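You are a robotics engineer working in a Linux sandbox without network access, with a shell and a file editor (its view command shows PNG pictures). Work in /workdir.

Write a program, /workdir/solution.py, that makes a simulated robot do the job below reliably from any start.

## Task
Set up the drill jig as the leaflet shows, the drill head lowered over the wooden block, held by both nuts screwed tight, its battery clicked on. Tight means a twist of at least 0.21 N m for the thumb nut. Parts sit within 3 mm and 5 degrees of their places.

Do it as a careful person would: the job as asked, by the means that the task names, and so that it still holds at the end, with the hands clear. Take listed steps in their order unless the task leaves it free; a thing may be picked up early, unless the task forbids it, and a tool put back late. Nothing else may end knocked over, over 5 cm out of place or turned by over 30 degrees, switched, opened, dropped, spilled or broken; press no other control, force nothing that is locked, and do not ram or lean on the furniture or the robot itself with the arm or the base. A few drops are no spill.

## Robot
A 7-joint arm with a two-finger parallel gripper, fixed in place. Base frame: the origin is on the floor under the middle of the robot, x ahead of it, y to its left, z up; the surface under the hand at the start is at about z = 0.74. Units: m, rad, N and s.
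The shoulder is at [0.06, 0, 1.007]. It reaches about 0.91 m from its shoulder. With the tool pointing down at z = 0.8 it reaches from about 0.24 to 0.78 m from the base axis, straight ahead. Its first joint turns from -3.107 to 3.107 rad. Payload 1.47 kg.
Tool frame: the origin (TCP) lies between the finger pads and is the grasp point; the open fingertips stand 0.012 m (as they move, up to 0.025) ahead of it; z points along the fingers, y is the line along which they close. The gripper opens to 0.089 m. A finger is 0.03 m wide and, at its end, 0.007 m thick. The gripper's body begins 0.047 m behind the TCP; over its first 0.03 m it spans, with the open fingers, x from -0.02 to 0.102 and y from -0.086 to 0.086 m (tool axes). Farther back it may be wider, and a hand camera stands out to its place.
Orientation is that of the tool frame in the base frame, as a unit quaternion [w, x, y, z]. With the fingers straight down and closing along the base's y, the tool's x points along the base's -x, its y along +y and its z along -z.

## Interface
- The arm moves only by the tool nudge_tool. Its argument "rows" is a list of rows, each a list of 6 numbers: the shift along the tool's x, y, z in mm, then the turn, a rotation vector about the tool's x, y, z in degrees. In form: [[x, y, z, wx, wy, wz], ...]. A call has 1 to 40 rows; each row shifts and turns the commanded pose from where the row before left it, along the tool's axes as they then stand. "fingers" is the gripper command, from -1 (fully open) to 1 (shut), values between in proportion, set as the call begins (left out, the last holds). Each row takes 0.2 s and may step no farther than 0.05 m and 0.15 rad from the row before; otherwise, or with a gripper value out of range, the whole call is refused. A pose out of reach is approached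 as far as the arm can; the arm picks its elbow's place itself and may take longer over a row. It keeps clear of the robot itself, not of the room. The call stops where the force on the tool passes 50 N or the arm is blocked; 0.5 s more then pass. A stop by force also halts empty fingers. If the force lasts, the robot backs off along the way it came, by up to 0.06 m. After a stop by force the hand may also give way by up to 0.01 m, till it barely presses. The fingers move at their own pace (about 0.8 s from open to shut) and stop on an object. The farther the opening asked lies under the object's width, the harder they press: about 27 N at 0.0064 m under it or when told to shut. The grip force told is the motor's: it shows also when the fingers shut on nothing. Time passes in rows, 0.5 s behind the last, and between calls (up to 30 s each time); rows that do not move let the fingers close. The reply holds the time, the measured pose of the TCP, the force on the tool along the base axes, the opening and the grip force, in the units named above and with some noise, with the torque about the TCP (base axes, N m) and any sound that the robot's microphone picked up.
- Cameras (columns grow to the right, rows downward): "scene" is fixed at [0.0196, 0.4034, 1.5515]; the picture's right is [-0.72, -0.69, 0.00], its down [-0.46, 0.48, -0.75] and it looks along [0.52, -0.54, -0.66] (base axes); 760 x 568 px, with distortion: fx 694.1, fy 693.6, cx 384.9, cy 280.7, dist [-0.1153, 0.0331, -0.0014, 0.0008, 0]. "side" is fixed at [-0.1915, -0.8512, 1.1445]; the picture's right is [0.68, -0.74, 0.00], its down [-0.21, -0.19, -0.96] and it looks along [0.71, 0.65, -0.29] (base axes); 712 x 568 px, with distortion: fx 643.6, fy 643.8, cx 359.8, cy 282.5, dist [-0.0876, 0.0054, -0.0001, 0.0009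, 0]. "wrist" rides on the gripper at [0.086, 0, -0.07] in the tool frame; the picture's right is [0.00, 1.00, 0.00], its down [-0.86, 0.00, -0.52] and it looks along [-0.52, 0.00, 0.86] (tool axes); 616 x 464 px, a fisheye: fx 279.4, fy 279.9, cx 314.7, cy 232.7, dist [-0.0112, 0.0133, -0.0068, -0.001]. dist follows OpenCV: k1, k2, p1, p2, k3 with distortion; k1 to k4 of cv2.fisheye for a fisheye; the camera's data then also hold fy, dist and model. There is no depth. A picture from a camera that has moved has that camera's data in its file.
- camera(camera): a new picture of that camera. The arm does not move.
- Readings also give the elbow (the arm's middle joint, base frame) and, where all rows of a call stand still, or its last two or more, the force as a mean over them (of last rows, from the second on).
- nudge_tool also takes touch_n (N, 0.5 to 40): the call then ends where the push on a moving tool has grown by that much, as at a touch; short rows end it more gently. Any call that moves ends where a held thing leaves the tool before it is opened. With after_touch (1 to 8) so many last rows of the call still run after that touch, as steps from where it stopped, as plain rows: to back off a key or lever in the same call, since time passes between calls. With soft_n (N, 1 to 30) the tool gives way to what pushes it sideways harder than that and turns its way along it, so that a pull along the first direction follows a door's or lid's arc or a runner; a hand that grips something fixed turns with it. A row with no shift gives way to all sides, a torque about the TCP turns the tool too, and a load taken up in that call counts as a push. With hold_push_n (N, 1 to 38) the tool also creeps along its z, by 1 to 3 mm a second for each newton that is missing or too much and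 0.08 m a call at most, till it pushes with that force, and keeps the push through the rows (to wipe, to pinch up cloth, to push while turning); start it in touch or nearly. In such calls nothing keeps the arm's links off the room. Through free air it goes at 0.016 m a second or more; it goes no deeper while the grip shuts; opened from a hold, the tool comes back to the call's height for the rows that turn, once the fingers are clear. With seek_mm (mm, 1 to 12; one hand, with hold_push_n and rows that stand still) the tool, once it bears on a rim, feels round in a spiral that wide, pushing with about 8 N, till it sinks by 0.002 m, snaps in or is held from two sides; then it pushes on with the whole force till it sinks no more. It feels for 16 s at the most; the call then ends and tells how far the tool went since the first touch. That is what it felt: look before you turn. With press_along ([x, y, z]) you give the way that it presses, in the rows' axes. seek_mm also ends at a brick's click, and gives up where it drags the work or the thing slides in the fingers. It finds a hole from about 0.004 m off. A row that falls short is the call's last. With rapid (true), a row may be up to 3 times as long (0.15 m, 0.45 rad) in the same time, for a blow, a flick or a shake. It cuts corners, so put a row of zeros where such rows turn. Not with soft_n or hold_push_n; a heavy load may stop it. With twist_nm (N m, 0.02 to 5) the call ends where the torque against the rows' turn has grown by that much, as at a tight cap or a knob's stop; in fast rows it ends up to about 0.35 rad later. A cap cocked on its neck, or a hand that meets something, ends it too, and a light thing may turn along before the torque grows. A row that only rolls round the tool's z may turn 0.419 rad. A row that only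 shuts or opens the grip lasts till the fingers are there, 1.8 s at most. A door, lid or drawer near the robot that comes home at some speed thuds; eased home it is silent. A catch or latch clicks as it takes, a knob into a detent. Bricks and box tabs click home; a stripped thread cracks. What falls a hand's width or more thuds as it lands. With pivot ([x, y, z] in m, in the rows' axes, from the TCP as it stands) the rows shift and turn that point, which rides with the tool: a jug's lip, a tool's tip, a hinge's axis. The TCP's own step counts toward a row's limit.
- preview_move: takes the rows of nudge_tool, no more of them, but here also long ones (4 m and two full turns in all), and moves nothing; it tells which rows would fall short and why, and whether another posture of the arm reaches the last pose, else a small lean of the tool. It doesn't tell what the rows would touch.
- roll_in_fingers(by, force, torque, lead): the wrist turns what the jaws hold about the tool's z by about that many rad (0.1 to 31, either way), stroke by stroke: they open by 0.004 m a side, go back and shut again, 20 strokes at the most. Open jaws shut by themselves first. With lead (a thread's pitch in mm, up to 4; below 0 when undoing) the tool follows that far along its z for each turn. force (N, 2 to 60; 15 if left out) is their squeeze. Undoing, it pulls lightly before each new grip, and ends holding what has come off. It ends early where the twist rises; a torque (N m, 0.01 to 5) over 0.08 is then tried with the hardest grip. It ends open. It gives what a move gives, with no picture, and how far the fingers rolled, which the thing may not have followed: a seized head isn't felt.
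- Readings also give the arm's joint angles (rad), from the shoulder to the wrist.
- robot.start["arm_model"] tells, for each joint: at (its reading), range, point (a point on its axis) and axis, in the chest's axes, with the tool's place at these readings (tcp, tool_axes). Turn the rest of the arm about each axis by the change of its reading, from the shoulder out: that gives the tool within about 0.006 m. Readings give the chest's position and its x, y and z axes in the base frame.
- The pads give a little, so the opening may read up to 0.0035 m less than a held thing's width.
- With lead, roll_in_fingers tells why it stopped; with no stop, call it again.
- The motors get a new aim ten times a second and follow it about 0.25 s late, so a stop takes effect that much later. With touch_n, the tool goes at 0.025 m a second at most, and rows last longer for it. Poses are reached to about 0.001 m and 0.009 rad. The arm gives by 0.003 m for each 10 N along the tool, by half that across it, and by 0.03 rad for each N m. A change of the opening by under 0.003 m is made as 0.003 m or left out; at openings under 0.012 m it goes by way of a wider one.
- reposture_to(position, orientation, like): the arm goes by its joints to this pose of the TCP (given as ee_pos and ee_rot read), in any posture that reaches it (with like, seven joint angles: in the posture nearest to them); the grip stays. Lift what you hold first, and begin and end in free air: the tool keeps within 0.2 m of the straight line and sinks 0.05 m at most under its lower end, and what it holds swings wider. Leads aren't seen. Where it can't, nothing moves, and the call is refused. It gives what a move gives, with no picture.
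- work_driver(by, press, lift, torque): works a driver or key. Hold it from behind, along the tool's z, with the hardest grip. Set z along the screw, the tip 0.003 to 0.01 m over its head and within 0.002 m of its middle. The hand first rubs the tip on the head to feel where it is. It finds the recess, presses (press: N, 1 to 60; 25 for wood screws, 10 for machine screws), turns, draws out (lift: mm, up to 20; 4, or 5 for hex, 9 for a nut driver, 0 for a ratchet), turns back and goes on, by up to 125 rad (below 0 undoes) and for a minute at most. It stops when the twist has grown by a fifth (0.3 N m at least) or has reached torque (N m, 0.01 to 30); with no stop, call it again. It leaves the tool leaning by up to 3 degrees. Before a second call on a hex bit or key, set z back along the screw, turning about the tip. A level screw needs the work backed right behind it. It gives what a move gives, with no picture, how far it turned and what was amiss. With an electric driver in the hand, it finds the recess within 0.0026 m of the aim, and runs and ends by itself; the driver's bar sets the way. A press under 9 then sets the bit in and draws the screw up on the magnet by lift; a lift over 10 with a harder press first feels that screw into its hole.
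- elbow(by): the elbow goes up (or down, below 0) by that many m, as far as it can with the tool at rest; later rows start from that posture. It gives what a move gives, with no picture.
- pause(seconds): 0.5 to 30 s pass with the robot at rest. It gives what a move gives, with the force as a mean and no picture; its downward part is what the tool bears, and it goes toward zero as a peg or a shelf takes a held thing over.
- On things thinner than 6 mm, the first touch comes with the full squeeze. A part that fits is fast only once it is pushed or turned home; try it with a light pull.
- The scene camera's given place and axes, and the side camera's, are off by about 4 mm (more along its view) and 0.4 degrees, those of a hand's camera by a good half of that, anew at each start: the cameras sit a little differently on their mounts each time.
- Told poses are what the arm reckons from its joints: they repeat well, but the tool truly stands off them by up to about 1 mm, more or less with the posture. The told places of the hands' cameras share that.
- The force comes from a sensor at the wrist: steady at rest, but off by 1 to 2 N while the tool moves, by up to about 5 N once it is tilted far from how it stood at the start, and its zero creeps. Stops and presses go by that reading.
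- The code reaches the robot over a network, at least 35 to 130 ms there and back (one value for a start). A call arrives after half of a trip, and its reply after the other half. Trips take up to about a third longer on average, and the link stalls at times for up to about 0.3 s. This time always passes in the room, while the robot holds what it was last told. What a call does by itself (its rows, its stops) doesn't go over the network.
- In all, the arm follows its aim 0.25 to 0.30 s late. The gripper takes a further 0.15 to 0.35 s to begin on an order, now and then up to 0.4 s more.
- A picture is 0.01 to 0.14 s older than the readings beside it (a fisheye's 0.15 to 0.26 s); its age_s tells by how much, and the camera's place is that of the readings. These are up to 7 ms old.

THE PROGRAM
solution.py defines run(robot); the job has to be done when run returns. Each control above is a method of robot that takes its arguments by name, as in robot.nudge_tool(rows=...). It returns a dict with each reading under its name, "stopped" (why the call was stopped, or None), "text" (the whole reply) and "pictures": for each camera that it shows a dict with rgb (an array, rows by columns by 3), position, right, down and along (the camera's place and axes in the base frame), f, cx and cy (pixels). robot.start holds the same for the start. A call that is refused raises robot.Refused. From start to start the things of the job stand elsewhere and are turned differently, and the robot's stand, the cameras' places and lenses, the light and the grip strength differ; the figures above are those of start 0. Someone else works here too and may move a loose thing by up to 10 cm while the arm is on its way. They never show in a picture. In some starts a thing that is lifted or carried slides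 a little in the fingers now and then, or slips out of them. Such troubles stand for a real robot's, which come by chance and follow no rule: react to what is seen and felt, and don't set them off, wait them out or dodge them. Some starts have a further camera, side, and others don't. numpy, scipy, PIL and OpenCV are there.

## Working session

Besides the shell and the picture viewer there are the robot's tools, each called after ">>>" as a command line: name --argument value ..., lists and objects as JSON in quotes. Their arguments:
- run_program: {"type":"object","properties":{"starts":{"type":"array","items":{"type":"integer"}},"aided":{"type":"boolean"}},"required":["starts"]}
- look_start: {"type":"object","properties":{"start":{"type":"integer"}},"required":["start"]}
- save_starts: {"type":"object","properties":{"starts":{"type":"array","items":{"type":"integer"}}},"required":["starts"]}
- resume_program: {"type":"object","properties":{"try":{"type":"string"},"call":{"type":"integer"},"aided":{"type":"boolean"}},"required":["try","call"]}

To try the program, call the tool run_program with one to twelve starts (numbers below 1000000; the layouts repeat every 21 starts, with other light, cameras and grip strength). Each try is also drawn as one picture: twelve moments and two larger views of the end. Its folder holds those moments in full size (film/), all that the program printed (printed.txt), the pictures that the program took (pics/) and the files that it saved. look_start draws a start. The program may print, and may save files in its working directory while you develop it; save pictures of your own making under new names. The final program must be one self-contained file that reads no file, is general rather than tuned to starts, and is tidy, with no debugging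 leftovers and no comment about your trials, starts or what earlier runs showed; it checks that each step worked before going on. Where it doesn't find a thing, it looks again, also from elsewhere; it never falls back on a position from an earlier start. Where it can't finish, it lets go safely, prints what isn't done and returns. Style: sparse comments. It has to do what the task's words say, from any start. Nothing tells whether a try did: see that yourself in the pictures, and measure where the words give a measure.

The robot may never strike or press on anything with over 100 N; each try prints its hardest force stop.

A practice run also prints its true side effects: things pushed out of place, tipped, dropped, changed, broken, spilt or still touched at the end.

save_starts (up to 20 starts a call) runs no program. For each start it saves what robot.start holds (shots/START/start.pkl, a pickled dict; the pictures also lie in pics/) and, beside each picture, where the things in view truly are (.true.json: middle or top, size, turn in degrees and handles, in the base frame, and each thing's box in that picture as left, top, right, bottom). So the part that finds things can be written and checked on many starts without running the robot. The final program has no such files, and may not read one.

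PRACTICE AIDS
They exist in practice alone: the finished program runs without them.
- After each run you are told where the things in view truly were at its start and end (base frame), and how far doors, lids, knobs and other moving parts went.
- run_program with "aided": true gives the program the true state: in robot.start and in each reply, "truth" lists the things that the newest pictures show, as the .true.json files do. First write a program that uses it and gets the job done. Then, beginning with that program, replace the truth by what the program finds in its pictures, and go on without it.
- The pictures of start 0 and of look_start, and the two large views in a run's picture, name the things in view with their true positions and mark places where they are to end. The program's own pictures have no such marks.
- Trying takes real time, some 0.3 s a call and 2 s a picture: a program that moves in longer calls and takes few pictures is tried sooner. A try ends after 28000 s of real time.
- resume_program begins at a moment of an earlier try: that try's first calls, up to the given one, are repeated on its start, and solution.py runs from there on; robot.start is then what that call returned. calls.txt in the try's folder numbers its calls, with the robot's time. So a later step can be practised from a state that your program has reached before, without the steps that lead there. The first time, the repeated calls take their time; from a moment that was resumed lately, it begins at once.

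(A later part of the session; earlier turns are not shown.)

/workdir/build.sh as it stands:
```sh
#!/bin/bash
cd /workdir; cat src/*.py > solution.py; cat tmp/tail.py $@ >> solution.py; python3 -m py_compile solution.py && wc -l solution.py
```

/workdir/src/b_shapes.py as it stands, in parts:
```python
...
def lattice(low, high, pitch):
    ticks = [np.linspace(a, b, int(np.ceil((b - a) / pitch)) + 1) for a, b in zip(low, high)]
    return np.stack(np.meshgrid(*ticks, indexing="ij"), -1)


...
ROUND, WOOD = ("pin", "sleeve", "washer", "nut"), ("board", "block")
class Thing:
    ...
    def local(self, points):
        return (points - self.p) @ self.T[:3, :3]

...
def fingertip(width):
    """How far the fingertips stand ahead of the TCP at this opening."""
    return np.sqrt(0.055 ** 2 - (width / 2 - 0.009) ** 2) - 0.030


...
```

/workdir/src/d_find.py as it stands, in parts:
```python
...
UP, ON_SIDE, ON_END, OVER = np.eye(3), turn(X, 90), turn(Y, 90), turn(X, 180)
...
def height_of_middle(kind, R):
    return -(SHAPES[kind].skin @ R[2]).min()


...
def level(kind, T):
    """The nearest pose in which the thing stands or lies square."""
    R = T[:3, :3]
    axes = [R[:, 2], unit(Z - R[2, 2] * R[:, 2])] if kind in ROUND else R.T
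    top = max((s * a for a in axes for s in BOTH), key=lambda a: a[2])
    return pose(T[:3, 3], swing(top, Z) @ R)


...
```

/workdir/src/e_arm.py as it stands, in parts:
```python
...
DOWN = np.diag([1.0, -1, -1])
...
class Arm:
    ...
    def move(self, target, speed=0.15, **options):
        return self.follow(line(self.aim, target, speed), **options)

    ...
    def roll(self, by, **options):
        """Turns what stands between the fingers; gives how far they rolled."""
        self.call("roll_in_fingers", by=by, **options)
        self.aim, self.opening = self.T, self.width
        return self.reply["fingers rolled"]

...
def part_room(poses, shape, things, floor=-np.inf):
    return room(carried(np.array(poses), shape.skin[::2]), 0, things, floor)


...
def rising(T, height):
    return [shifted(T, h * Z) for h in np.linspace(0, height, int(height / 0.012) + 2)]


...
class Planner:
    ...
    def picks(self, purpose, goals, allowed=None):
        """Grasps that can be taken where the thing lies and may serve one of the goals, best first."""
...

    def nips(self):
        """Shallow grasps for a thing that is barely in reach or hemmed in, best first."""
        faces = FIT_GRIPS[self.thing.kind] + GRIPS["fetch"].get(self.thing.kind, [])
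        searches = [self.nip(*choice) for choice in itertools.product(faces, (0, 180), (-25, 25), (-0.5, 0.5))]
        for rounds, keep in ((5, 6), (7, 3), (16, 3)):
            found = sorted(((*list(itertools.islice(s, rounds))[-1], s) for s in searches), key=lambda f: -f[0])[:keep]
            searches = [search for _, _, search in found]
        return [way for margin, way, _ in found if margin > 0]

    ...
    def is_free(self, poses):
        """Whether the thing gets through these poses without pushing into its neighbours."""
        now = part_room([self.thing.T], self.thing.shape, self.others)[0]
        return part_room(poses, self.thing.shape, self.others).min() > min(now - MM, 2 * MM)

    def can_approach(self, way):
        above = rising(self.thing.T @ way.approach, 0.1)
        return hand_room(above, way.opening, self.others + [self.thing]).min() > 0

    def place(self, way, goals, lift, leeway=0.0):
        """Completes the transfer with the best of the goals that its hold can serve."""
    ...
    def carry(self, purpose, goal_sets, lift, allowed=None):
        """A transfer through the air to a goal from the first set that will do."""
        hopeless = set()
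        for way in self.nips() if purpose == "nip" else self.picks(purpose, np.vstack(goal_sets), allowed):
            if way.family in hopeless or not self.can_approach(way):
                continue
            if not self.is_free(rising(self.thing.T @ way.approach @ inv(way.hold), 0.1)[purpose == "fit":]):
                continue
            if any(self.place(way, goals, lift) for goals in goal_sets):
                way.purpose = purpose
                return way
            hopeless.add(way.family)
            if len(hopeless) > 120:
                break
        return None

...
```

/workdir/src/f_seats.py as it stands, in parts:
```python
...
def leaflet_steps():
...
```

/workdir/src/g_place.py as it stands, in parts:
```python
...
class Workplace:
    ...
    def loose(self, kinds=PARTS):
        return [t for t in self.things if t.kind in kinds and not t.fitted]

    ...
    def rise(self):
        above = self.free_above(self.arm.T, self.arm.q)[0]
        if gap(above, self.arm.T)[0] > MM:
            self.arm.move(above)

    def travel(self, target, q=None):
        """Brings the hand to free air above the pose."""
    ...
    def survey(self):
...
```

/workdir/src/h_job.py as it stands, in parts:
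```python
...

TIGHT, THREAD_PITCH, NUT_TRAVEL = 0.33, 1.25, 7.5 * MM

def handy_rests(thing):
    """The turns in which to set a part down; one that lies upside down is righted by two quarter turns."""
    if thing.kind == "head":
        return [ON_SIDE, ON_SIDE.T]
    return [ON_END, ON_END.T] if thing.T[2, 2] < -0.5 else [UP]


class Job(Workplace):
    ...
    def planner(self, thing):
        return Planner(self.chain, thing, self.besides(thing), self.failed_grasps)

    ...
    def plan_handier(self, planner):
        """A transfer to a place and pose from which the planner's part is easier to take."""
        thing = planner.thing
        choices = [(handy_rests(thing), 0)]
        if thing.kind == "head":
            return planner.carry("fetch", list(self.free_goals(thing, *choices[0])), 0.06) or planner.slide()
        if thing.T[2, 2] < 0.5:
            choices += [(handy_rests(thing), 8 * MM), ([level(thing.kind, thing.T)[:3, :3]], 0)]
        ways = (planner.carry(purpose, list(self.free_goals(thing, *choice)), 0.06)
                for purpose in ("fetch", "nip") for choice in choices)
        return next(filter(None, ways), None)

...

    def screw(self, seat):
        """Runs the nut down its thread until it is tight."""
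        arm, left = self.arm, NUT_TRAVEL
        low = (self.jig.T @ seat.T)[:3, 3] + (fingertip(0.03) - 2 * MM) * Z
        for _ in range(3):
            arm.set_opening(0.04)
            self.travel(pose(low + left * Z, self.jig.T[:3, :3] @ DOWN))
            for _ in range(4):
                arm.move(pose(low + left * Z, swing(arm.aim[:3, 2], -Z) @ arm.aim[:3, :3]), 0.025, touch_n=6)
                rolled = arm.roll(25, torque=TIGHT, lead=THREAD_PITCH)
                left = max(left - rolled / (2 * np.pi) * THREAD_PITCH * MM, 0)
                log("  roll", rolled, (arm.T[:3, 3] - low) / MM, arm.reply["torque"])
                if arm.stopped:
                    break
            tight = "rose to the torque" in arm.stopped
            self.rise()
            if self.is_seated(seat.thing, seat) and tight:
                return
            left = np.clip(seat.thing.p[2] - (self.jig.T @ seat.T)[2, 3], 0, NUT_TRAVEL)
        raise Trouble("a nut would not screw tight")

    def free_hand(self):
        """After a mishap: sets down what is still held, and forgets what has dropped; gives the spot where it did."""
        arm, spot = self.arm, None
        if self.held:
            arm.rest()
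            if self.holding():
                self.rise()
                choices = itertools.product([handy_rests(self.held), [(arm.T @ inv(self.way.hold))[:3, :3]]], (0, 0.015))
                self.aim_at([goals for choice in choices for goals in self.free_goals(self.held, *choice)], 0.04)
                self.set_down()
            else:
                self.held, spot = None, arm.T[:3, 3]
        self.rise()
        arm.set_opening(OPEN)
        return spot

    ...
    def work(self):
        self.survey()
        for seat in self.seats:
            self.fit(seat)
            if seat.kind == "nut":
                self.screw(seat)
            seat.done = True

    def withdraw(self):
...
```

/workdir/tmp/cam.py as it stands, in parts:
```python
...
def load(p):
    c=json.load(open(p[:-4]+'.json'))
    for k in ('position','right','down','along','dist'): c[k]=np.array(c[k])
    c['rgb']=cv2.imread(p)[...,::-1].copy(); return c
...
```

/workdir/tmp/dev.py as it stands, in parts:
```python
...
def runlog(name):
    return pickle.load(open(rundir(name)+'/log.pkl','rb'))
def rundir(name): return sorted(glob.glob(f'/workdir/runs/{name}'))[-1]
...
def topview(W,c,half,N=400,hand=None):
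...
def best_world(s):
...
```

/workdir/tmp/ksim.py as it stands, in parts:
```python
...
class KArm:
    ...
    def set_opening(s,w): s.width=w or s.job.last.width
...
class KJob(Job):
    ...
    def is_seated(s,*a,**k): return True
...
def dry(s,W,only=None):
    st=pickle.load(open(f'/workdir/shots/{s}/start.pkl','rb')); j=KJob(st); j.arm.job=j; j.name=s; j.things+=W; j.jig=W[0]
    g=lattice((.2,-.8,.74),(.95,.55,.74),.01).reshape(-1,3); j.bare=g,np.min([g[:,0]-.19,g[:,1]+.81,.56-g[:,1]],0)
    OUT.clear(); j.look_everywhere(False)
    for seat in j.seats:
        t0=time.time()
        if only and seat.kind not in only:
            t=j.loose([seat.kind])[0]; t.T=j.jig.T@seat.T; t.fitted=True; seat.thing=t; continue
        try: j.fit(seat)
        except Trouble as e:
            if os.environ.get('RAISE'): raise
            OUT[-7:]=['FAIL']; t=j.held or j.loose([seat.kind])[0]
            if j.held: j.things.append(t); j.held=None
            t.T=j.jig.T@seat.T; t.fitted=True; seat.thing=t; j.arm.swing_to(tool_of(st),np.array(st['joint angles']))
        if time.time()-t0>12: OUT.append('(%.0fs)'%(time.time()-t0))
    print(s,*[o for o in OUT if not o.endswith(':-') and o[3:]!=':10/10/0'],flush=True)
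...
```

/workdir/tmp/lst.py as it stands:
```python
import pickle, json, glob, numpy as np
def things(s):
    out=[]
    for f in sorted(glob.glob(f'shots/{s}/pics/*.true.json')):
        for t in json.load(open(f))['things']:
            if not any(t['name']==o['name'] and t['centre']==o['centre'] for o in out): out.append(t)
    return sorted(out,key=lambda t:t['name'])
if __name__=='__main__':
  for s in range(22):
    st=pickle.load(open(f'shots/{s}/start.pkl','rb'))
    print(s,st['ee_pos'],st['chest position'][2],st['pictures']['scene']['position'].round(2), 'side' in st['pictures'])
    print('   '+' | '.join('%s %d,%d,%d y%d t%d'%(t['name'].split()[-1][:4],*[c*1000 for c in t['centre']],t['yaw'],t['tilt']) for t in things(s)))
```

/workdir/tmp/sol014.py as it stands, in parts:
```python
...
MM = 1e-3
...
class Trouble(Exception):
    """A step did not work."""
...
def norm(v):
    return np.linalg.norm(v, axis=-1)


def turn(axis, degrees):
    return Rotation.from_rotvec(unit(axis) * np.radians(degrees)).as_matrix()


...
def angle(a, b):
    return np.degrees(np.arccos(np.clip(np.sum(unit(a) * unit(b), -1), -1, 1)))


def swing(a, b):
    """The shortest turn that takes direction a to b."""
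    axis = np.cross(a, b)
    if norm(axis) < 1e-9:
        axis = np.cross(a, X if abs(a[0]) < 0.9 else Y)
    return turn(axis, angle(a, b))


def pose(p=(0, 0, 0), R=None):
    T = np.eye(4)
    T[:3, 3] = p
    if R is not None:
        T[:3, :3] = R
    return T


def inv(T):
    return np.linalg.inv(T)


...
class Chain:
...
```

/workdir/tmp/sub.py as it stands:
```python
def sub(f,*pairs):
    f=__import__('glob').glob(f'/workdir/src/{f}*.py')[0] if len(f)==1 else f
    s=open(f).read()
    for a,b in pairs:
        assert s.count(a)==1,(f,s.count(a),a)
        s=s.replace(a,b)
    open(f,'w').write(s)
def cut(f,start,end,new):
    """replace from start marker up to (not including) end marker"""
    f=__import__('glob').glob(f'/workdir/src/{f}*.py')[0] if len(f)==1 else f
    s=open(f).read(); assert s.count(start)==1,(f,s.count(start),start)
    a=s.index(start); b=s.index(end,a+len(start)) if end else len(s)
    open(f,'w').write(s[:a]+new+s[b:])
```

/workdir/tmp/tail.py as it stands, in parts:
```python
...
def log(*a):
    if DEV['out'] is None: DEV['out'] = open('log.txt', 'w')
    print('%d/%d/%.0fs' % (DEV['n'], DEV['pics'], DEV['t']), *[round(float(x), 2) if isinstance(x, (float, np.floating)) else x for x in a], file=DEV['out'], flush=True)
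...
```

>>> resume_program --try "021_start44" --call 372 --aided true

```text
start 44: the program ran to its end; ended at 1112 s after 116 calls; force stops 0; side effects: dj nut0 is still touched; picture: runs/023_start44/film.png
truly, at the start (base frame, m): waste board middle [0.77, 0.206, 0.746], turned 110.0 degrees; wooden block middle [0.756, -0.061, 0.749], turned -109.0 degrees; stop pin middle [0.689, -0.281, 0.764], turned 136.0 degrees; depth sleeve middle [0.665, 0.18, 0.797], turned -90.0 degrees; thick washer middle [0.565, -0.386, 0.758], turned -84.0 degrees; stop pin middle [0.506, -0.216, 0.764], turned -46.0 degrees; depth sleeve middle [0.665, 0.12, 0.797], turned -90.0 degrees; thick washer middle [0.569, -0.476, 0.75], turned -96.0 degrees; small drill head middle [0.66, -0.455, 0.827], turned -90.0 degrees; thumb nut middle [0.389, -0.371, 0.748], turned 26.0 degrees; thumb nut middle [0.472, -0.483, 0.748], turned 60.0 degrees; battery pack middle [0.366, -0.472, 0.757], turned -103.0 degrees
truly, at the end (base frame, m): waste board middle [0.584, -0.2, 0.762], turned 90.0 degrees; wooden block middle [0.585, -0.2, 0.777], turned -90.0 degrees; stop pin middle [0.552, -0.235, 0.768], turned 128.0 degrees; depth sleeve middle [0.584, -0.278, 0.805], turned -138.0 degrees; thick washer middle [0.585, -0.122, 0.875], turned -112.0 degrees; stop pin middle [0.552, -0.165, 0.768], turned 0.0 degrees; depth sleeve middle [0.585, -0.123, 0.805], turned -129.0 degrees; thick washer middle [0.584, -0.278, 0.875], turned -119.0 degrees; small drill head middle [0.585, -0.2, 0.862], turned -90.0 degrees; thumb nut middle [0.585, -0.122, 0.886], turned 39.0 degrees; thumb nut middle [0.585, -0.278, 0.886], turned 25.0 degrees; battery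 pack middle [0.366, -0.472, 0.757], turned -103.0 degrees; leaflet middle [0.951, 0.11, 0.873], turned -95.0 degrees
0 start yaw 33.0 z 0.886 |  None [0.04, -0.01, 0.0] hand -90.0 None
0 roll 0.33 yaw 27.0 z 0.886 | the twist at the wrist rose to the torque asked for 0.349 [0.04, -0.02, 0.01] hand -116.5 None
0 roll 0.33 yaw 26.0 z 0.886 | the twist at the wrist rose to the torque asked for 0.803 [0.04, 0.0, 0.0] hand -119.7 None
0 roll 0.40 yaw 26.0 z 0.886 |  0.995 [0.09, 0.02, 0.0] hand -147.3 None
0 roll 0.50 yaw 26.0 z 0.886 |  0.995 [0.04, -0.03, -0.01] hand -147.2 None
0 roll 0.70 yaw 25.0 z 0.886 |  0.995 [0.03, 0.02, 0.0] hand -147.1 None
0 roll 1.00 yaw 25.0 z 0.886 |  0.995 [0.02, 0.01, -0.01] hand -147.6 None
0 roll 1.00 yaw 25.0 z 0.886 |  0.995 [0.01, -0.01, 0.0] hand -147.2 None
time_s: 1026.3
ee_pos: [0.5842, -0.2787, 0.9095]
ee_rot: [-0.002, -0.282, 0.959, 0.001]
ft_force: [-0.2, -0.2, 0.1]
mean force: [-0.04, -0.14, 0.08]
torque: [0.01, -0.01, 0.0]
width: 0.0448
grip_force: 0.0
joint angles: [-0.082, 0.52, -0.513, 1.574, 0.272, 1.124, 1.913]
elbow: [0.243, -0.0411, 1.239]
chest position: [0.0002, 0.0001, 1.007]
chest axes: [[1.0, 0.0, 0.0], [0.0, 1.0, 0.0], [0.0, 0.0, 1.0]]
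fingers rolled: 0.995
strokes: 1
1 start yaw 36.0 z 0.886 |  None [0.03, -0.01, -0.01] hand -89.9 None
1 undo yaw 57.0 z 0.886 |  -0.698 [0.02, 0.0, -0.01] hand -49.8 None
1 undo yaw 96.0 z 0.886 |  -0.698 [0.01, 0.04, -0.01] hand -49.7 None
1 undo yaw 132.0 z 0.886 |  -0.698 [0.03, 0.0, -0.01] hand -50.1 None
1 undo yaw 168.0 z 0.886 |  -0.698 [0.03, 0.02, 0.0] hand -50.0 None
1 grip 0.0292 26.8 yaw 168.0 z 0.886 |  None [0.04, -0.02, -0.01] hand -90.0 None
-95 163.0 0.02 0.0292 | -100 158.0 0.03 0.0292 | -105 149.0 0.03 0.0288 | -110 144.0 0.02 0.0288 | -115 139.0 0.02 0.0288 | -120 134.0 0.03 0.0288 | -125 129.0 0.01 0.0288 | -130 124.0 0.02 0.0288 | -135 119.0 0.03 0.0288 | -140 114.0 0.02 0.0288 | -145 109.0 0.02 0.0288 | -150 104.0 0.03 0.0288 | -155 99.0 0.02 0.0288 | -160 94.0 0.03 0.0288 | -165 89.0 0.02 0.0288 | -170 84.0 0.03 0.0288 | -175 79.0 0.04 0.0288 | -180 74.0 0.05 0.0288 | 175 69.0 0.05 0.0288 | 170 63.0 0.09 0.0288 | 165 59.0 0.09 0.0288 | 160 54.0 0.11 0.0288 | 155 49.0 0.18 0.0288 | 150 44.0 0.24 0.0288 | 146 40.0 0.28 0.0288 | 140 39.0 0.33 0.0292 | 136 39.0 0.23 0.0296 | 130 39.0 0.16 0.03 | 128 39.0 0.01 0.03 | 128 39.0 0.02 0.03 |
```

```bash
cd /workdir; cat > tmp/gf.py <<'EOF'
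import pickle,glob,numpy as np
out=[]
for f in sorted(glob.glob('/workdir/runs/0[12]*/log.pkl')):
    try: st,L=pickle.load(open(f,'rb'))
    except Exception: continue
    try: R=[(k,r) for n,k,r in L if n=='roll_in_fingers' and not isinstance(r,str)]
    except Exception: continue
    if not R: continue
    g=np.median([r['grip_force'] for n,k,r in L if n=='nudge_tool' and k.get('fingers')==1 and not isinstance(r,str)])
    s='';tot=0
    for k,r in R:
        tot+=r['fingers rolled']
        if r.get('stopped'): s+=' %.1f(%s)'%(tot,r['stopped'][-16:-10]); tot=0
    out.append((g,f.split('/')[3],s[:60]))
for o in sorted(out): print(*o)
EOF
python3 tmp/gf.py
```

```text
22.85 014_start22  38.6(torque) 38.4(torque)
26.7 022_start44  0.0(torque) 0.3(torque) 0.3(torque) -0.0(torque) -0.2(torqu
26.8 021_start44  38.0(torque) 38.5(torque)
26.8 023_start44  0.3(torque) 0.8(torque)
27.7 011_start8  38.0(torque)
27.7 014_start23  38.3(torque) 38.1(torque)
27.700000000000003 021_start51  38.0(torque) 38.3(torque)
27.8 016_start31  38.4(torque) 38.7(torque)
27.8 021_start46  38.0(torque) 38.4(torque)
27.8 021_start56  38.5(torque) 38.5(torque)
27.85 014_start38  37.9(torque) 38.6(torque)
27.85 016_start24  38.1(torque) 38.6(torque)
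27.85 016_start30  38.3(torque) 38.6(torque)
27.85 016_start41  38.5(torque) 38.1(torque)
27.9 012_start19  37.9(torque) 38.7(torque)
27.9 014_start28  38.6(torque) 38.5(torque)
27.9 016_start26  38.4(torque) 38.4(torque)
27.9 016_start33  38.6(torque) 38.0(torque)
27.9 016_start35  38.2(torque) 38.1(torque)
27.9 016_start39  38.3(torque) 38.1(torque)
28.0 021_start43  38.5(torque) 38.2(torque)
```

```bash
cd /workdir; export OMP_NUM_THREADS=1 OPENBLAS_NUM_THREADS=1; cat > tmp/p59.py <<'EOF'
from dev import *
n,p,S,q=pickle.load(open(rundir('021_start59')+'/snaps.pkl','rb'))[-1]
W=[Thing(k,T) for k,T,f in S]
st,L=runlog('021_start59'); ch=Chain(st)
pin=min((t for t in W if t.kind=='pin'),key=lambda t:norm(t.p-[.572,-.102,.76]))
J=W[0]; print('local',J.local(pin.p)*1e3, (inv(J.T)@pin.T)[:3,2])
others=[t for t in W if t is not pin]
print('room',part_room([pin.T],pin.shape,others)*1e3, [(t.kind,(t.p*1e3).round()) for t in others if norm(t.p-pin.p)<.2])
P=Planner(ch,pin,others,[])
seat=leaflet_steps()[0]
goals=np.array([pose([.4,0,.764],turn(Z,y)) for y in range(0,360,15)])
for purpose,G in (('fit',np.vstack(seat.goals(J))),('fetch',goals),('fetch',np.array([pose([.4,0,.747],turn(Z,y)@level('pin',pin.T)[:3,:3]) for y in range(0,360,15)]))):
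    t0=time.time(); ws=list(itertools.islice(P.picks(purpose,G),30)); print(purpose,len(ws),time.time()-t0)
    for w in ws[:6]:
        T=pin.T@w.approach; print('  lean',angle(T[:3,2],-Z).round(),P.can_approach(w),P.is_free(rising(T@inv(w.hold),.1)),P.place(w,G,.06))
cv2.imwrite('/workdir/tmp/a.png',topview(W,pin.p,.15,500)[...,::-1])
EOF
python3 tmp/p59.py
```

```text
local [-98.33  36.64   6.65] [ 1.   -0.01 -0.  ]
room [0.17] [('jig', array([ 534., -201.,  756.])), ('pin rack', array([604.,  15., 739.])), ('board', array([732.,  11., 746.]))]
fit 0 1.355682373046875
fetch 0 8.629400491714478
fetch 0 0.6008090972900391
```

View /workdir/tmp/a.png

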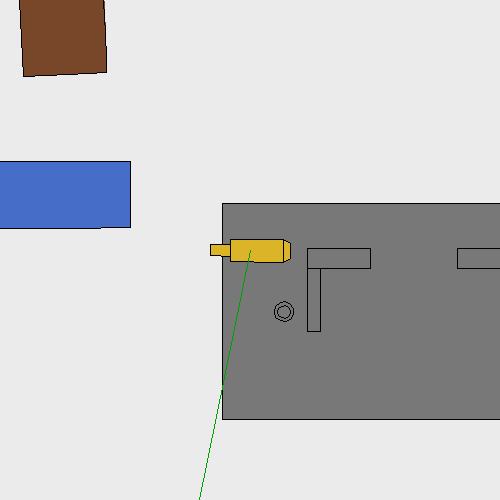

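```bash
cd /workdir; cat src/d_find.py
```

```text
# ---------------------------------------------------------------- finding things

UP, ON_SIDE, ON_END, OVER = np.eye(3), turn(X, 90), turn(Y, 90), turn(X, 180)
# The ways each kind can rest: its turn, and after how many degrees about the vertical its outline repeats.
RESTS = {
    "jig": [(UP, 180)], "stand": [(UP, 180)], "tray": [(UP, 180)], "sleeve rack": [(UP, 180)], "pin rack": [(UP, 180)],
    "pin": [(UP, 0), (ON_SIDE, 180)], "sleeve": [(UP, 0), (ON_SIDE, 180)],
    "board": [(UP, 180), (ON_SIDE, 180)], "block": [(UP, 180), (ON_SIDE, 180)],
    "head": [(ON_SIDE, 360), (UP, 180)], "washer": [(UP, 0)], "nut": [(UP, 0), (ON_SIDE, 180)],
    "battery": [(UP, 90)],
}


def height_of_middle(kind, R):
    return -(SHAPES[kind].skin @ R[2]).min()


def colour_match(thing, views, others):
    """How well the pictures show the thing's colours inside its outline and none of them round it (up to 1)."""
    shape = thing.shape
    sums = {name: np.zeros(2) for name in shape.colours + ["round"]}
    for view in views:
        uv = view.pixels(apply(thing.T, shape.skin[::3]))
        stride = int(np.sqrt(np.ptp(uv, axis=0).prod()) / 40) + 1
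        low, high = np.maximum(uv.min(0) - 5 * stride, 0).astype(int), np.maximum(uv.max(0) + 5 * stride, 0).astype(int)
        window = np.s_[low[1]:high[1]:stride, low[0]:high[0]:stride]
        free = view.clear[window]
        if free.sum() < 20:
            continue
        rays = view.lens.rays[window] @ view.T[:3, :3].T
        hits = np.array([piece.hit(thing.local(view.eye), rays @ thing.T[:3, :3]) for piece in shape.pieces])
        inside = np.isfinite(hits.min(0))
        away = cv2.distanceTransform(np.uint8(~inside), cv2.DIST_L2, 3)
        ring = (away > 1.2) & (away < 4)
        depth = np.where(inside, hits.min(0), norm(thing.p - view.eye)) - 4 * MM
        for other in others:
            alike = set(other.shape.colours) & set(shape.colours)
            ends = view.eye + rays * np.where(ring & bool(alike), 2.0, depth)[..., None]
            free = free & ~other.hides(view.eye, ends, -0.5 * MM)
        piece_colour = np.array([piece.colour for piece in shape.pieces])[hits.argmin(0)]
        for name in sums:
            where = free & (ring if name == "round" else inside & (piece_colour == name))
            sums[name] += view.share(shape.colours if name == "round" else [name], window)[where].sum(), where.sum()
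    shares = {name: s[0] / (s[1] + 10) for name, s in sums.items()}
    return np.mean([shares[c] for c in shape.colours if sums[c][1] > 15] or [0]) - shares["round"]


class Floor:
    """A map of the bench, on which the pictures are laid over each other at a chosen height."""

    def __init__(self, views, known, low, high, pitch):
        self.views, self.known, self.pitch = views, known, pitch
        ticks = [np.arange(a, b, pitch) for a, b in zip(low, high)]
        self.grid = np.stack(np.meshgrid(*ticks[:2], [0.0], indexing="ij"), -1)[:, :, 0]

    def filled(self, colours, z):
        total, count = 0, 0.15
        for view in self.views:
            usable = np.uint8(view.clear)
            for thing in self.known:
                for piece in thing.shape.pieces:
                    skin = apply(thing.T, piece.skin(max(piece.half.max() / 3, 0.01)))
                    if piece.colour in colours or skin[:, 2].max() > z + 0.02:
                        cv2.fillConvexPoly(usable, cv2.convexHull(np.rint(view.pixels(skin)).astype(np.int32)), 0)
            points = self.grid + z * Z
            uv = np.float32(view.pixels(points))
            layers = cv2.remap(np.dstack([view.share(colours) * usable, usable]), uv, None, cv2.INTER_LINEAR)
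            weight = np.minimum(0.4 / norm(points - view.eye), 1) ** 3
            total, count = total + weight * layers[..., 0], count + weight * layers[..., 1]
        return np.float32(total / count) ** 2

    def guesses(self, kind, R, period, support, count=3):
        """The best poses for a thing that rests in this way at this height, each with its score."""
        shape = SHAPES[kind]
        middle = support + height_of_middle(kind, R)
        largest = max(shape.pieces, key=lambda piece: piece.half[:2].prod())
        tall = np.abs(R[2]) @ largest.half
        cuts = R[2] @ largest.centre + tall * np.array([-0.85, 0.85] if tall > 15.5 * MM else [0.4])
        maps = [self.filled(shape.colours, middle + cut) for cut in cuts]
        n = int((shape.radius + 0.01) / self.pitch)
        patch = np.dstack([*np.mgrid[-n:n + 1, -n:n + 1] * self.pitch, np.zeros((2 * n + 1,) * 2)])
        best, best_yaw = np.full(maps[0].shape, -1.0), np.zeros(maps[0].shape)
        for yaw in np.arange(0, max(period, 1), np.degrees(2.5 * self.pitch / shape.radius)):
            score = 0
            for cut, filled in zip(cuts, maps):
                inside = shape.distance((patch + cut * Z) @ turn(Z, yaw) @ R) < 0
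                away = cv2.distanceTransform(np.uint8(~inside), cv2.DIST_L2, 3)
                ring = (away > 1.2) & (away < 4)
                stencil = (inside / inside.sum() - ring / ring.sum()) / len(cuts)
                score = score + cv2.filter2D(filled, -1, stencil, borderType=cv2.BORDER_REPLICATE)
            best_yaw[score > best] = yaw
            best = np.maximum(best, score)
        peaks = np.argwhere((best == ndimage.maximum_filter(best, n)) & (best > 0.15))
        return [(best[i, j], pose(self.grid[i, j] + middle * Z, turn(Z, best_yaw[i, j]) @ R))
                for i, j in sorted(peaks, key=lambda p: -best[tuple(p)])[:count]]


def look_alikes(kind, T):
    """Poses with much the same outline, each with whether it is meant to rest level."""
    turns = {"jig": [turn(Z, 180)], "tray": [turn(Z, 180)],
             "battery": [turn(Z, 90), OVER, ON_SIDE, ON_SIDE.T, ON_END, ON_END.T]}.get(kind, [])
    poses = [T] + [T @ pose(R=R) for R in turns]
    if kind in ("pin", "nut"):
        poses += [T @ pose(times * SHAPES[kind].body.centre, OVER) for times in (0, 2)]
    if kind not in PARTS:
        return [(P, True) for P in poses]
    options = [(P, False) for P in poses] + [(level(kind, P), True) for P in poses]
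    if kind in ("washer", "nut"):
        options += [(pose(T[:3, 3], turn(Z, yaw) @ turn(X, lean)), False) for yaw in range(0, 360, 60) for lean in (35, 70)]
    if kind in WOOD:
        options += [(shifted(T, 0.012 * Z) @ pose(R=turn(axis, s * lean)), False) for axis, lean in ((X, 40), (Y, 15)) for s in BOTH]
    return options


def level(kind, T):
    """The nearest pose in which the thing stands or lies square."""
    R = T[:3, :3]
    axes = [R[:, 2], unit(Z - R[2, 2] * R[:, 2])] if kind in ROUND else R.T
    top = max((s * a for a in axes for s in BOTH), key=lambda a: a[2])
    return pose(T[:3, 3], swing(top, Z) @ R)


def nearest_views(views, point, count=5):
    shown = [v for v in views if v.at(v.clear, v.pixels(point + 0.01 * np.vstack([np.eye(3), -np.eye(3)]))).any()]
    return sorted(shown, key=lambda v: norm(v.eye - point))[:count]


def oddness(thing, others):
    """A handicap for a pose in which the thing is not upright, is sunk in the bench or floats."""
    skin = apply(thing.T, thing.shape.skin)
    air = min([skin[:, 2].min() - BENCH] + [max(other.distance(skin).min(), 0) for other in others])
    return 0.04 * (thing.T[2, 2] < 0.9) + 0.06 * np.clip(abs(air) / MM - 2, 0, 5)


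def settle(kind, options, views, others):
    """Fits each of the poses to the pictures; gives the best score (up to 2) and that thing."""
    results = []
    for T, square in options:
        thing = Thing(kind, T)
        near = nearest_views(views, thing.p)
        if not near:
            continue
        close = [o for o in others if o.distance(thing.p[None], 0.3)[0] < thing.shape.radius + 0.15]
        edges = align(thing, near, close, stiffness((8, 8, 4), (0.1, 0.1, 10) if square else 15))
        score = edges + colour_match(thing, near, close)
        results.append((score + 0.04 * square - oddness(thing, close), score, thing))
    return max(results, key=lambda r: r[0])[1:] if results else (0.0, None)


def candidates(kind, count, floor):
    """Fitted things of this kind with their scores, one for each promising spot on the floor."""
    supports = BENCH + np.array([0, 8, PLATE] if kind in PARTS else [0]) * MM
    guesses = [g for R, period in RESTS[kind] for z in supports for g in floor.guesses(kind, R, period, z, count + 3)]
    guesses.sort(key=lambda g: -g[0])
    results = []
    while guesses and len(results) < count + 3 and sum(r[0] > 1.25 for r in results) < count:
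        top, spot = guesses[0][0], guesses[0][1][:2, 3]
        here = [norm(T[:2, 3] - spot) < min(SHAPES[kind].radius, 0.03) for _, T in guesses]
        poses = [T for (score, T), h in zip(guesses, here) if h and score > 0.6 * top]
        guesses = [g for g, h in zip(guesses, here) if not h]
        score, thing = settle(kind, [(T, True) for T in poses], floor.views, floor.known)
        if thing:
            results.append(settle(kind, look_alikes(kind, thing.T), floor.views, floor.known))
    return [r for r in results if r[1]]


def overlap(a, b, room):
    return np.mean(b.distance(apply(a.T, a.shape.skin)) < room)


def has_own_place(thing, known):
    return all(overlap(thing, o, -2 * MM) < 0.2 and (o.kind != thing.kind or norm(o.p - thing.p) > 4 * MM) for o in known)


def find(wanted, floor, least=0.85):
    """Things that are not known yet; wanted tells how many of each kind."""
    results = [(score, thing) for kind, count in wanted.items()
               for score, thing in candidates(kind, count + (kind in RACKS), floor)
               if score > least and (kind in RACKS or has_own_place(thing, floor.known))]
    choices = []
    for order in itertools.permutations(wanted):
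        found = []
        for score, thing in sorted(results, key=lambda r: (order.index(r[1].kind), -r[0])):
            thing.score = score
            if sum(o.kind == thing.kind for o in found) < wanted[thing.kind]:
                found += [thing] * all(max(overlap(thing, o, 2 * MM), overlap(o, thing, 2 * MM)) < 0.25 for o in found)
        choices.append(found)
    return max(choices, key=lambda found: sum(thing.score for thing in found))


def find_on_jig(kind, jig, views, known):
    """A part that lies flat on the plate, the block or the yoke, told by its edges as the colour may be the same."""
    middle, results = height_of_middle(kind, UP), []
    for height in np.array([0, 30, 117]) * MM:
        spots = apply(jig.T, lattice((-0.112, -0.062, height), (0.112, 0.062, height), 4 * MM).reshape(-1, 3))
        for spot in spots[np.abs(np.min([other.distance(spots) for other in known], 0)) < 1.5 * MM]:
            thing = Thing(kind, pose(spot + middle * Z))
            if all(overlap(thing, other, -MM) < 0.1 for other in known):
                results.append((align(thing, views, known, stiffness((4, 4, 0.5), 0.5), (3, 1.5)), thing.T))
    score, thing = settle(kind, [(T, True) for _, T in sorted(results, key=lambda r: -r[0])[:12]], views, known)
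    log("search on jig", score, thing and err(thing))
    return [thing] if score > 1.25 and has_own_place(thing, known) else []


def find_leaflet(views, low, high):
    """The leaflet's face, from its lower corners: paper within them, bench outside."""
    within = lattice((-0.2, 0.01, 0), (0.2, 0.08, 0), 0.035).reshape(-1, 3)
    outside = np.vstack([lattice((-0.2, -0.005, 0.01), (0.2, -0.005, 0.01), 0.02).reshape(-1, 3)]
                        + [lattice((s * 0.222, 0, 0), (s * 0.222, 0.04, 0), 0.005).reshape(-1, 3) for s in BOTH])
    within = np.vstack([within, lattice((-0.2, 0.008, 0), (0.2, 0.008, 0), 0.02).reshape(-1, 3)])
    points = apply(LEAN, np.vstack([within, outside]))
    pitch, start = 0.005, np.append(low[:2] - 0.25, BENCH)
    grid = lattice(start, start + np.ceil(np.append(high[:2] - low[:2] + 0.5, 0.07) / pitch) * pitch - 1e-9, pitch)
    paper, count = 0, 0.3
    for view in views:
        layer = view.at(np.where(view.clear, 2 - view.share(["bench", "blue"]), 0), view.pixels(grid))
        paper, count = paper + np.maximum(layer - 1, 0), count + (layer > 0)
    paper = (paper / count) ** 3
    places = lattice(np.append(low[:2], BENCH), np.append(high[:2], BENCH), 0.008).reshape(-1, 1, 3)
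    best = (0.45, None)
    for yaw in range(-170, -8, 2):
        index = np.rint((places + points @ turn(Z, yaw).T - start) / pitch).astype(int)
        values = paper[tuple(np.clip(index, 0, np.array(paper.shape) - 1).T)].T
        score = values[:, :len(within)].mean(1) - values[:, len(within):].mean(1)
        if score.max() > best[0]:
            best = score.max(), Thing("leaflet", pose(places[score.argmax(), 0], turn(Z, yaw)) @ LEAN)
    if best[1]:
        align(best[1], views, [], stiffness((15, 15, 1), (0.1, 0.1, 4)), (6, 5, 4, 3, 2, 1.5, 1))
    return best[1]


def resting(thing):
    """The thing's pose, not under the bench, and right way up if its ends are alike."""
    T = thing.T @ pose(R=OVER) if thing.kind in ("washer", "sleeve", *WOOD) and thing.T[2, 2] < 0 else thing.T
    return shifted(T, max(BENCH - apply(T, thing.shape.skin)[:, 2].min(), 0) * Z)


def is_gone(thing, views, others):
    """Whether the views show the thing's place well, and the thing not there."""
    skin = apply(thing.T, thing.shape.skin[::4])
    showing = [v for v in views if norm(v.eye - thing.p) < 0.4 and np.mean(
        v.at(v.clear, v.pixels(skin)) & ~np.any([o.hides(v.eye, skin + 6 * MM * unit(v.eye - skin)) for o in others], 0)) > 0.6]
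    if not showing:
        return False
    seen = Thing(thing.kind, thing.T)
    edges = align(seen, showing, others, stiffness(0.7, 1.5), (2, 1.5, 1, 1))
    return edges < 0.35 and edges + colour_match(seen, showing, others) < 0.7


def bare_bench(floor, things):
    """Points on the bench, each with its distance from the edge and from anything unknown."""
    spots = floor.grid + BENCH * Z
    bare = floor.filled(["bench"], BENCH) > 0.25
    for thing in things:
        bare |= thing.distance(spots, 0.05) < 0.04
    return spots[bare], ndimage.distance_transform_edt(np.pad(bare, 1))[1:-1, 1:-1][bare] * floor.pitch


def fit_in_hand(thing, view, others):
    """The held thing's pose if the picture shows that it has slid or turned between the pads, else None."""
    R = view.tool[:3, :3]
    down = unit(R[2, 1] * R[:, 1] - Z)
    axes, pads = np.stack([np.cross(R[:, 1], down), R[:, 1], down], 1), view.tool @ pose(0.012 * Z)

    def fit(T, belief, handicap):
        seen = Thing(thing.kind, T)
        edges = align(seen, [view], others, belief, (4, 2.5, 1.5, 1, 1, 0.7))
        return edges + colour_match(seen, [view], others) - handicap, seen.T

    fits = [fit(thing.T, stiffness(0.15, 0.3), 0)]
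    for by, degrees in itertools.product((0, 3, 6, 10, 15, -4), (0,) if thing.kind == "battery" else (0, -12, 12)):
        T = shifted(pads @ pose(R=turn(Y, degrees)) @ inv(pads) @ thing.T, by * MM * down)
        fits.append(fit(T, stiffness((1, 0.3, 1.5), (0.3, 2, 0.3), axes), 0.08 + 0.03 * (by < 0) + 0.1 * bool(degrees)))
        if not degrees:
            fits.append(fit(T, stiffness((0.3, 0.3, 1.5), 0.3, axes), 0.03 + 0.03 * (by < 0)))
    seen = max(fits, key=lambda f: f[0])[1]
    by, ray = seen[:3, 3] - thing.p, unit(thing.p - view.eye)
    across = by @ unit(np.cross(ray, R[:, 1]))
    return seen if abs(across) > 0.9 * MM or abs(by @ ray) > 2.5 * MM or gap(thing.T, seen)[1] > 4 else None
```

```bash
cd /workdir; cat tmp/mc.py tmp/sub.py
```

```text
from ksim import *
import ksim
def sample(n):
    rng=np.random.default_rng(n); s=n%21; W=best_world(s); h=[w for w in W if w.kind=='head'][0]
    O=[w for w in W if w is not h and w.kind not in ('pin','board','block','sleeve')]
    while True:
        p=W[1].p+np.append(rng.uniform(-.2,.2,2),0); r=norm(p[:2]-[.06,0])
        if not .74<r<.855 or p[1]<-.68 or p[0]>.8: continue
        R=turn(Z,rng.uniform(0,360))@ON_SIDE
        for z in (.763,.771):
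            h.T=pose([*p[:2],z],R)
            if z>.77 and min(o.distance(apply(h.T,[[0,-.024,.025]]))[0] for o in W[1:3])>0: continue
            if part_room([h.T],h.shape,O)[0]>-.0003 and min(h.distance(apply(o.T,o.shape.skin)).min() for o in O)>-.0003: return s,W,r
if __name__=='__main__':
    ns=[n for a in sys.argv[1:] for n in (range(*map(int,a.split(':'))) if ':' in a else [int(a)])]
    for n in ns:
        s,W,r=sample(n); print(n,'r%.3f'%r,end=' '); dry(s,W,'head')
def sub(f,*pairs):
    f=__import__('glob').glob(f'/workdir/src/{f}*.py')[0] if len(f)==1 else f
    s=open(f).read()
    for a,b in pairs:
        assert s.count(a)==1,(f,s.count(a),a)
        s=s.replace(a,b)
    open(f,'w').write(s)
def cut(f,start,end,new):
    """replace from start marker up to (not including) end marker"""
    f=__import__('glob').glob(f'/workdir/src/{f}*.py')[0] if len(f)==1 else f
    s=open(f).read(); assert s.count(start)==1,(f,s.count(start),start)
    a=s.index(start); b=s.index(end,a+len(start)) if end else len(s)
    open(f,'w').write(s[:a]+new+s[b:])
```

```bash
cd /workdir; export OMP_NUM_THREADS=1 OPENBLAS_NUM_THREADS=1; cat > tmp/e.py <<'EOF'
from sub import *
sub('h',("TIGHT, THREAD_PITCH, NUT_TRAVEL = 0.33, 1.25, 7.5 * MM","THREAD_PITCH, NUT_TRAVEL = 1.25 * MM, 7.5 * MM\n# Twists (N m) to tighten to; the lower ones are for fingers that slip before the first is reached.\nTWISTS = (0.33, 0.3, 0.26)"),
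("""            choices += [(handy_rests(thing), 8 * MM), ([level(thing.kind, thing.T)[:3, :3]], 0)]
""","""            as_it_lies = [ON_END, ON_END.T] if thing.kind in ROUND else [level(thing.kind, thing.T)[:3, :3]]
            choices += [(handy_rests(thing), 8 * MM), (as_it_lies, 0)]
"""),
("""            if seat.kind == "nut":
                self.screw(seat)
            seat.done = True
""","""            if seat in nuts:
                self.screw(seat, NUT_TRAVEL)
            if seat is nuts[-1]:
                for nut in nuts:
                    self.screw(nut, 0)
            seat.done = True
"""),
("""        self.survey()
        for seat""","""        self.survey()
        nuts = [seat for seat in self.seats if seat.kind == "nut"]
        for seat"""))
cut('h','    def screw(self','    def free_hand','''    def screw(self, seat, left):
        """Runs the nut down what is left of its thread until it is tight."""
        arm = self.arm
        home = (self.jig.T @ seat.T)[:3, 3]
        low = home + (fingertip(0.03) - 2 * MM) * Z
        for torque in TWISTS:
            arm.set_opening(0.04)
            self.travel(pose(low + left * Z, self.jig.T[:3, :3] @ DOWN))
            to_roll = 2 * np.pi * (left / THREAD_PITCH + 1)
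            for _ in range(5):
                arm.move(pose(low + left * Z, swing(arm.aim[:3, 2], -Z) @ arm.aim[:3, :3]), 0.025, touch_n=6)
                rolled = arm.roll(min(to_roll, 25), torque=torque, lead=THREAD_PITCH / MM)
                left, to_roll = max(left - rolled / (2 * np.pi) * THREAD_PITCH, 0), to_roll - rolled
                log("  roll", rolled, (arm.T[:3, 3] - low) / MM, arm.reply["torque"])
                if arm.stopped or to_roll < 0.5:
                    break
            tight = "rose to the torque" in arm.stopped
            self.rise()
            if self.is_seated(seat.thing, seat) and tight:
                return
            left = np.clip(seat.thing.p[2] - home[2], 0, NUT_TRAVEL)
        raise Trouble("a nut would not screw tight")

''')
sub('e',('''    def nips(self):
''','''    @functools.cached_property
    def nips(self):
'''),("self.nips() if","self.nips if"),('by=by, **options','by=float(by), **options'))
EOF
python3 tmp/e.py
cat > tmp/mcj.py <<'EOF'
"""parts dropped on or by the jig plate, at their stage"""
from ksim import *
def sample(kind,n):
    rng=np.random.default_rng(n); s=[0,5,17][n%3]; W=best_world(s); J=W[0]
    seats=leaflet_steps(); k=[x.kind for x in seats].index(kind)
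    h=[w for w in W if w.kind==kind][0]
    done={x.kind for x in seats[:k]}
    O=[w for w in W if w is not h and w.kind not in done]+[Thing(x.kind,J.T@x.T) for x in seats[:k]]
    while True:
        p=np.array([rng.uniform(-.15,.15),rng.uniform(-.1,.1),0])
        on=abs(p[0])<.112 and abs(p[1])<.062
        R=turn(Z,rng.uniform(0,360))@{'pin':[ON_SIDE],'sleeve':[ON_SIDE],'washer':[UP],'nut':[UP,OVER,OVER],'battery':[UP,ON_SIDE,OVER]}[kind][0 if kind in('pin','sleeve','washer') else rng.integers(3)]
        p[2]=height_of_middle(kind,R)-(0 if on else .016)
        h.T=J.T@pose(p,R)
        if part_room([h.T],h.shape,O)[0]>-.0002: return s,W,p
for a in sys.argv[1:]:
    kind,a,b=a.split(':')
    for n in range(int(a),int(b)):
        s,W,p=sample(kind,n); print(kind,n,(p*1e3).round(),end=' ')
        h=[w for w in W if w.kind==kind][0]
        st=pickle.load(open(f'/workdir/shots/{s}/start.pkl','rb')); j=KJob(st); j.arm.job=j; j.things+=W; j.jig=W[0]
        g=lattice((.2,-.8,.74),(.95,.55,.74),.01).reshape(-1,3); j.bare=g,np.min([g[:,0]-.19,g[:,1]+.81,.56-g[:,1]],0)
        for seat in j.seats:
            if seat.kind==kind: break
            t=j.loose([seat.kind])[0]; t.T=j.jig.T@seat.T; t.fitted=True
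        t0=time.time(); P=j.planner(h)
        way=P.carry("fit", seat.goals(j.jig), seat.entry + 0.02, seat.allows) or j.plan_handier(P)
        print((inv(j.jig.T)@h.T)[:3,2], way and (way.purpose,angle((h.T@way.approach)[:3,2],-Z).round(),way.goal[2,2].round(1)),'%.0fs'%(time.time()-t0),flush=True)
EOF
ls shots; (timeout 560 python3 tmp/mcj.py pin:0:20 > tmp/m1.txt 2>&1 &) ; timeout 560 python3 tmp/mcj.py washer:0:8 nut:0:8 sleeve:0:6 > tmp/m2.txt 2>&1; sleep 2; cat tmp/m1.txt tmp/m2.txt | sed 's/np.float64//g'
```

```text
0
1
10
11
12
13
14
15
16
17
18
19
2
20
21
22
23
24
25
26
27
28
29
3
30
31
32
33
34
35
36
37
38
39
4
5
6
7
8
9
pin 0 [ 41. -46.   7.] [ 0.25 -0.97  0.  ] ('fit', (45.0), (1.0)) 1s
pin 1 [ 4. 90. -9.] [ 0.79 -0.62  0.  ] ('fetch', (60.0), (0.0)) 3s
pin 2 [-72. -40.   7.] [-0.92 -0.39  0.  ] ('fit', (45.0), (1.0)) 1s
pin 3 [-21.  17.   7.] [-1.    0.08  0.  ] None 121s
pin 4 [133.   2.  -9.] [-0.15 -0.99  0.  ] None 93s
pin 5 [92. 62.  7.] [-0.1  1.   0. ] ('fetch', (25.0), (1.0)) 1s
pin 6 [ 11. -31.   7.] [0.73 0.68 0.  ] ('fetch', (53.0), (0.0)) 14s
pin 7 [38. 79. -9.] [-0.99 -0.16  0.  ] None 127s
pin 8 [-52.  97.  -9.] [0.91 0.42 0.  ] ('fetch', (52.0), (1.0)) 1s
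pin 9 [111. -43.   7.] [-0.6  0.8  0. ] ('fetch', (55.0), (0.0)) 18s
pin 10 [137. -58.  -9.] [-0.88 -0.47  0.  ] None 106s
pin 11 [-111.   -0.    7.] [-0.6  0.8  0. ] ('fit', (52.0), (1.0)) 1s
pin 12 [-75.  89.  -9.] [ 0.93 -0.37  0.  ] ('fetch', (53.0), (0.0)) 2s
pin 13 [ 34. -99.  -9.] [-0.53 -0.85  0.  ] ('fit', (53.0), (1.0)) 0s
pin 14 [ 99. -28.   7.] [-0.96  0.29  0.  ] ('fetch', (53.0), (0.0)) 16s
pin 15 [-137.   14.   -9.] [ 0.79 -0.61  0.  ] ('fetch', (53.0), (0.0)) 2s
pin 16 [ 20. -14.   7.] [ 0.56 -0.83  0.  ] ('fit', (45.0), (1.0)) 1s
pin 17 [-40. -57.   7.] [0.66 0.75 0.  ] ('fetch', (53.0), (1.0)) 4s
washer 0 [-145.   63.  -14.] [0. 0. 1.] ('fit', (0.0), (1.0)) 1s
washer 1 [  4.  90. -14.] [0. 0. 1.] ('fit', (0.0), (1.0)) 1s
washer 2 [-72. -40.   2.] [0. 0. 1.] None 136s
washer 3 [ 25. -81. -14.] [0. 0. 1.] ('fit', (0.0), (1.0)) 0s
washer 4 [133.   2. -14.] [0. 0. 1.] None 142s
washer 5 [92. 62.  2.] [0. 0. 1.] ('fit', (0.0), (1.0)) 1s
washer 6 [-38.  97. -14.] [0. 0. 1.] ('fit', (0.0), (1.0)) 2s
washer 7 [ 38.  79. -14.] [0. 0. 1.] ('fit', (0.0), (1.0)) 1s
nut 0 [94. 83. -8.] [0. 0. 1.] ('fit', (0.0), (1.0)) 1s
nut 1 [ 4. 90. -8.] [ 0. -0. -1.] None 118s
nut 2 [-72. -40.   8.] [-0. -0. -1.] ('fetch', (68.0), (0.0)) 5s
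nut 3 [-102.   47.    8.] [ 0. -0. -1.] ('fetch', (68.0), (0.0)) 5s
nut 4 [133.   2.  -8.] [-0. -0. -1.] None 128s
nut 5 [92. 62.  8.] [-0.  0. -1.] ('fetch', (68.0), (0.0)) 3s
nut 6 [146.  27.  -8.] [-0.  0. -1.] ('fetch', (60.0), (0.0)) 2s
```

```bash
cd /workdir; export OMP_NUM_THREADS=1 OPENBLAS_NUM_THREADS=1; cat > tmp/e.py <<'EOF'
from sub import *
sub('h',("""            as_it_lies = [ON_END, ON_END.T] if thing.kind in ROUND else [level(thing.kind, thing.T)[:3, :3]]
""","""            rolls = thing.kind in ROUND and thing.T[2, 2] > -0.5
            as_it_lies = [ON_END, ON_END.T] if rolls else [level(thing.kind, thing.T)[:3, :3]]
"""))
EOF
python3 tmp/e.py; pkill -f mcj.py; ./build.sh; cat tmp/brief.sh
```

```text
1883 solution.py
#!/bin/bash
cd /workdir; for d in runs/$1; do echo "== $d"; grep -E "TROUBLE|GONE|SEEK|SLID|QUARTER|pick|FLIP|SOUND|search|DROP|Traceback|Error" $d/log.txt | grep -v -E "fit lean ([0-9]|1[0-5]) pitch ([0-9]|1[0-5]) |on purpose|heard snap" | sed -E 's/askew ([0-9]+) .* err.*//; s/array//g; s/^([0-9]+)\/([0-9]+)\/[0-9]+s/\1\/\2/; s/pick //; s/lean /l/; s/ pitch /p/; s/stopped in row [0-9]+: //; s/it sank.*from t/sank/; s/(SEEK|DROP [a-z]+|SLID [a-z]+) +(sank )?\[[^]]*\]/\1 \2/; s/ +/ /g; s/([0-9]{3})\.[0-9]*/\1/g' | cut -c1-100 | head -${2:-45} | tr '\n' '|'; echo; done
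```

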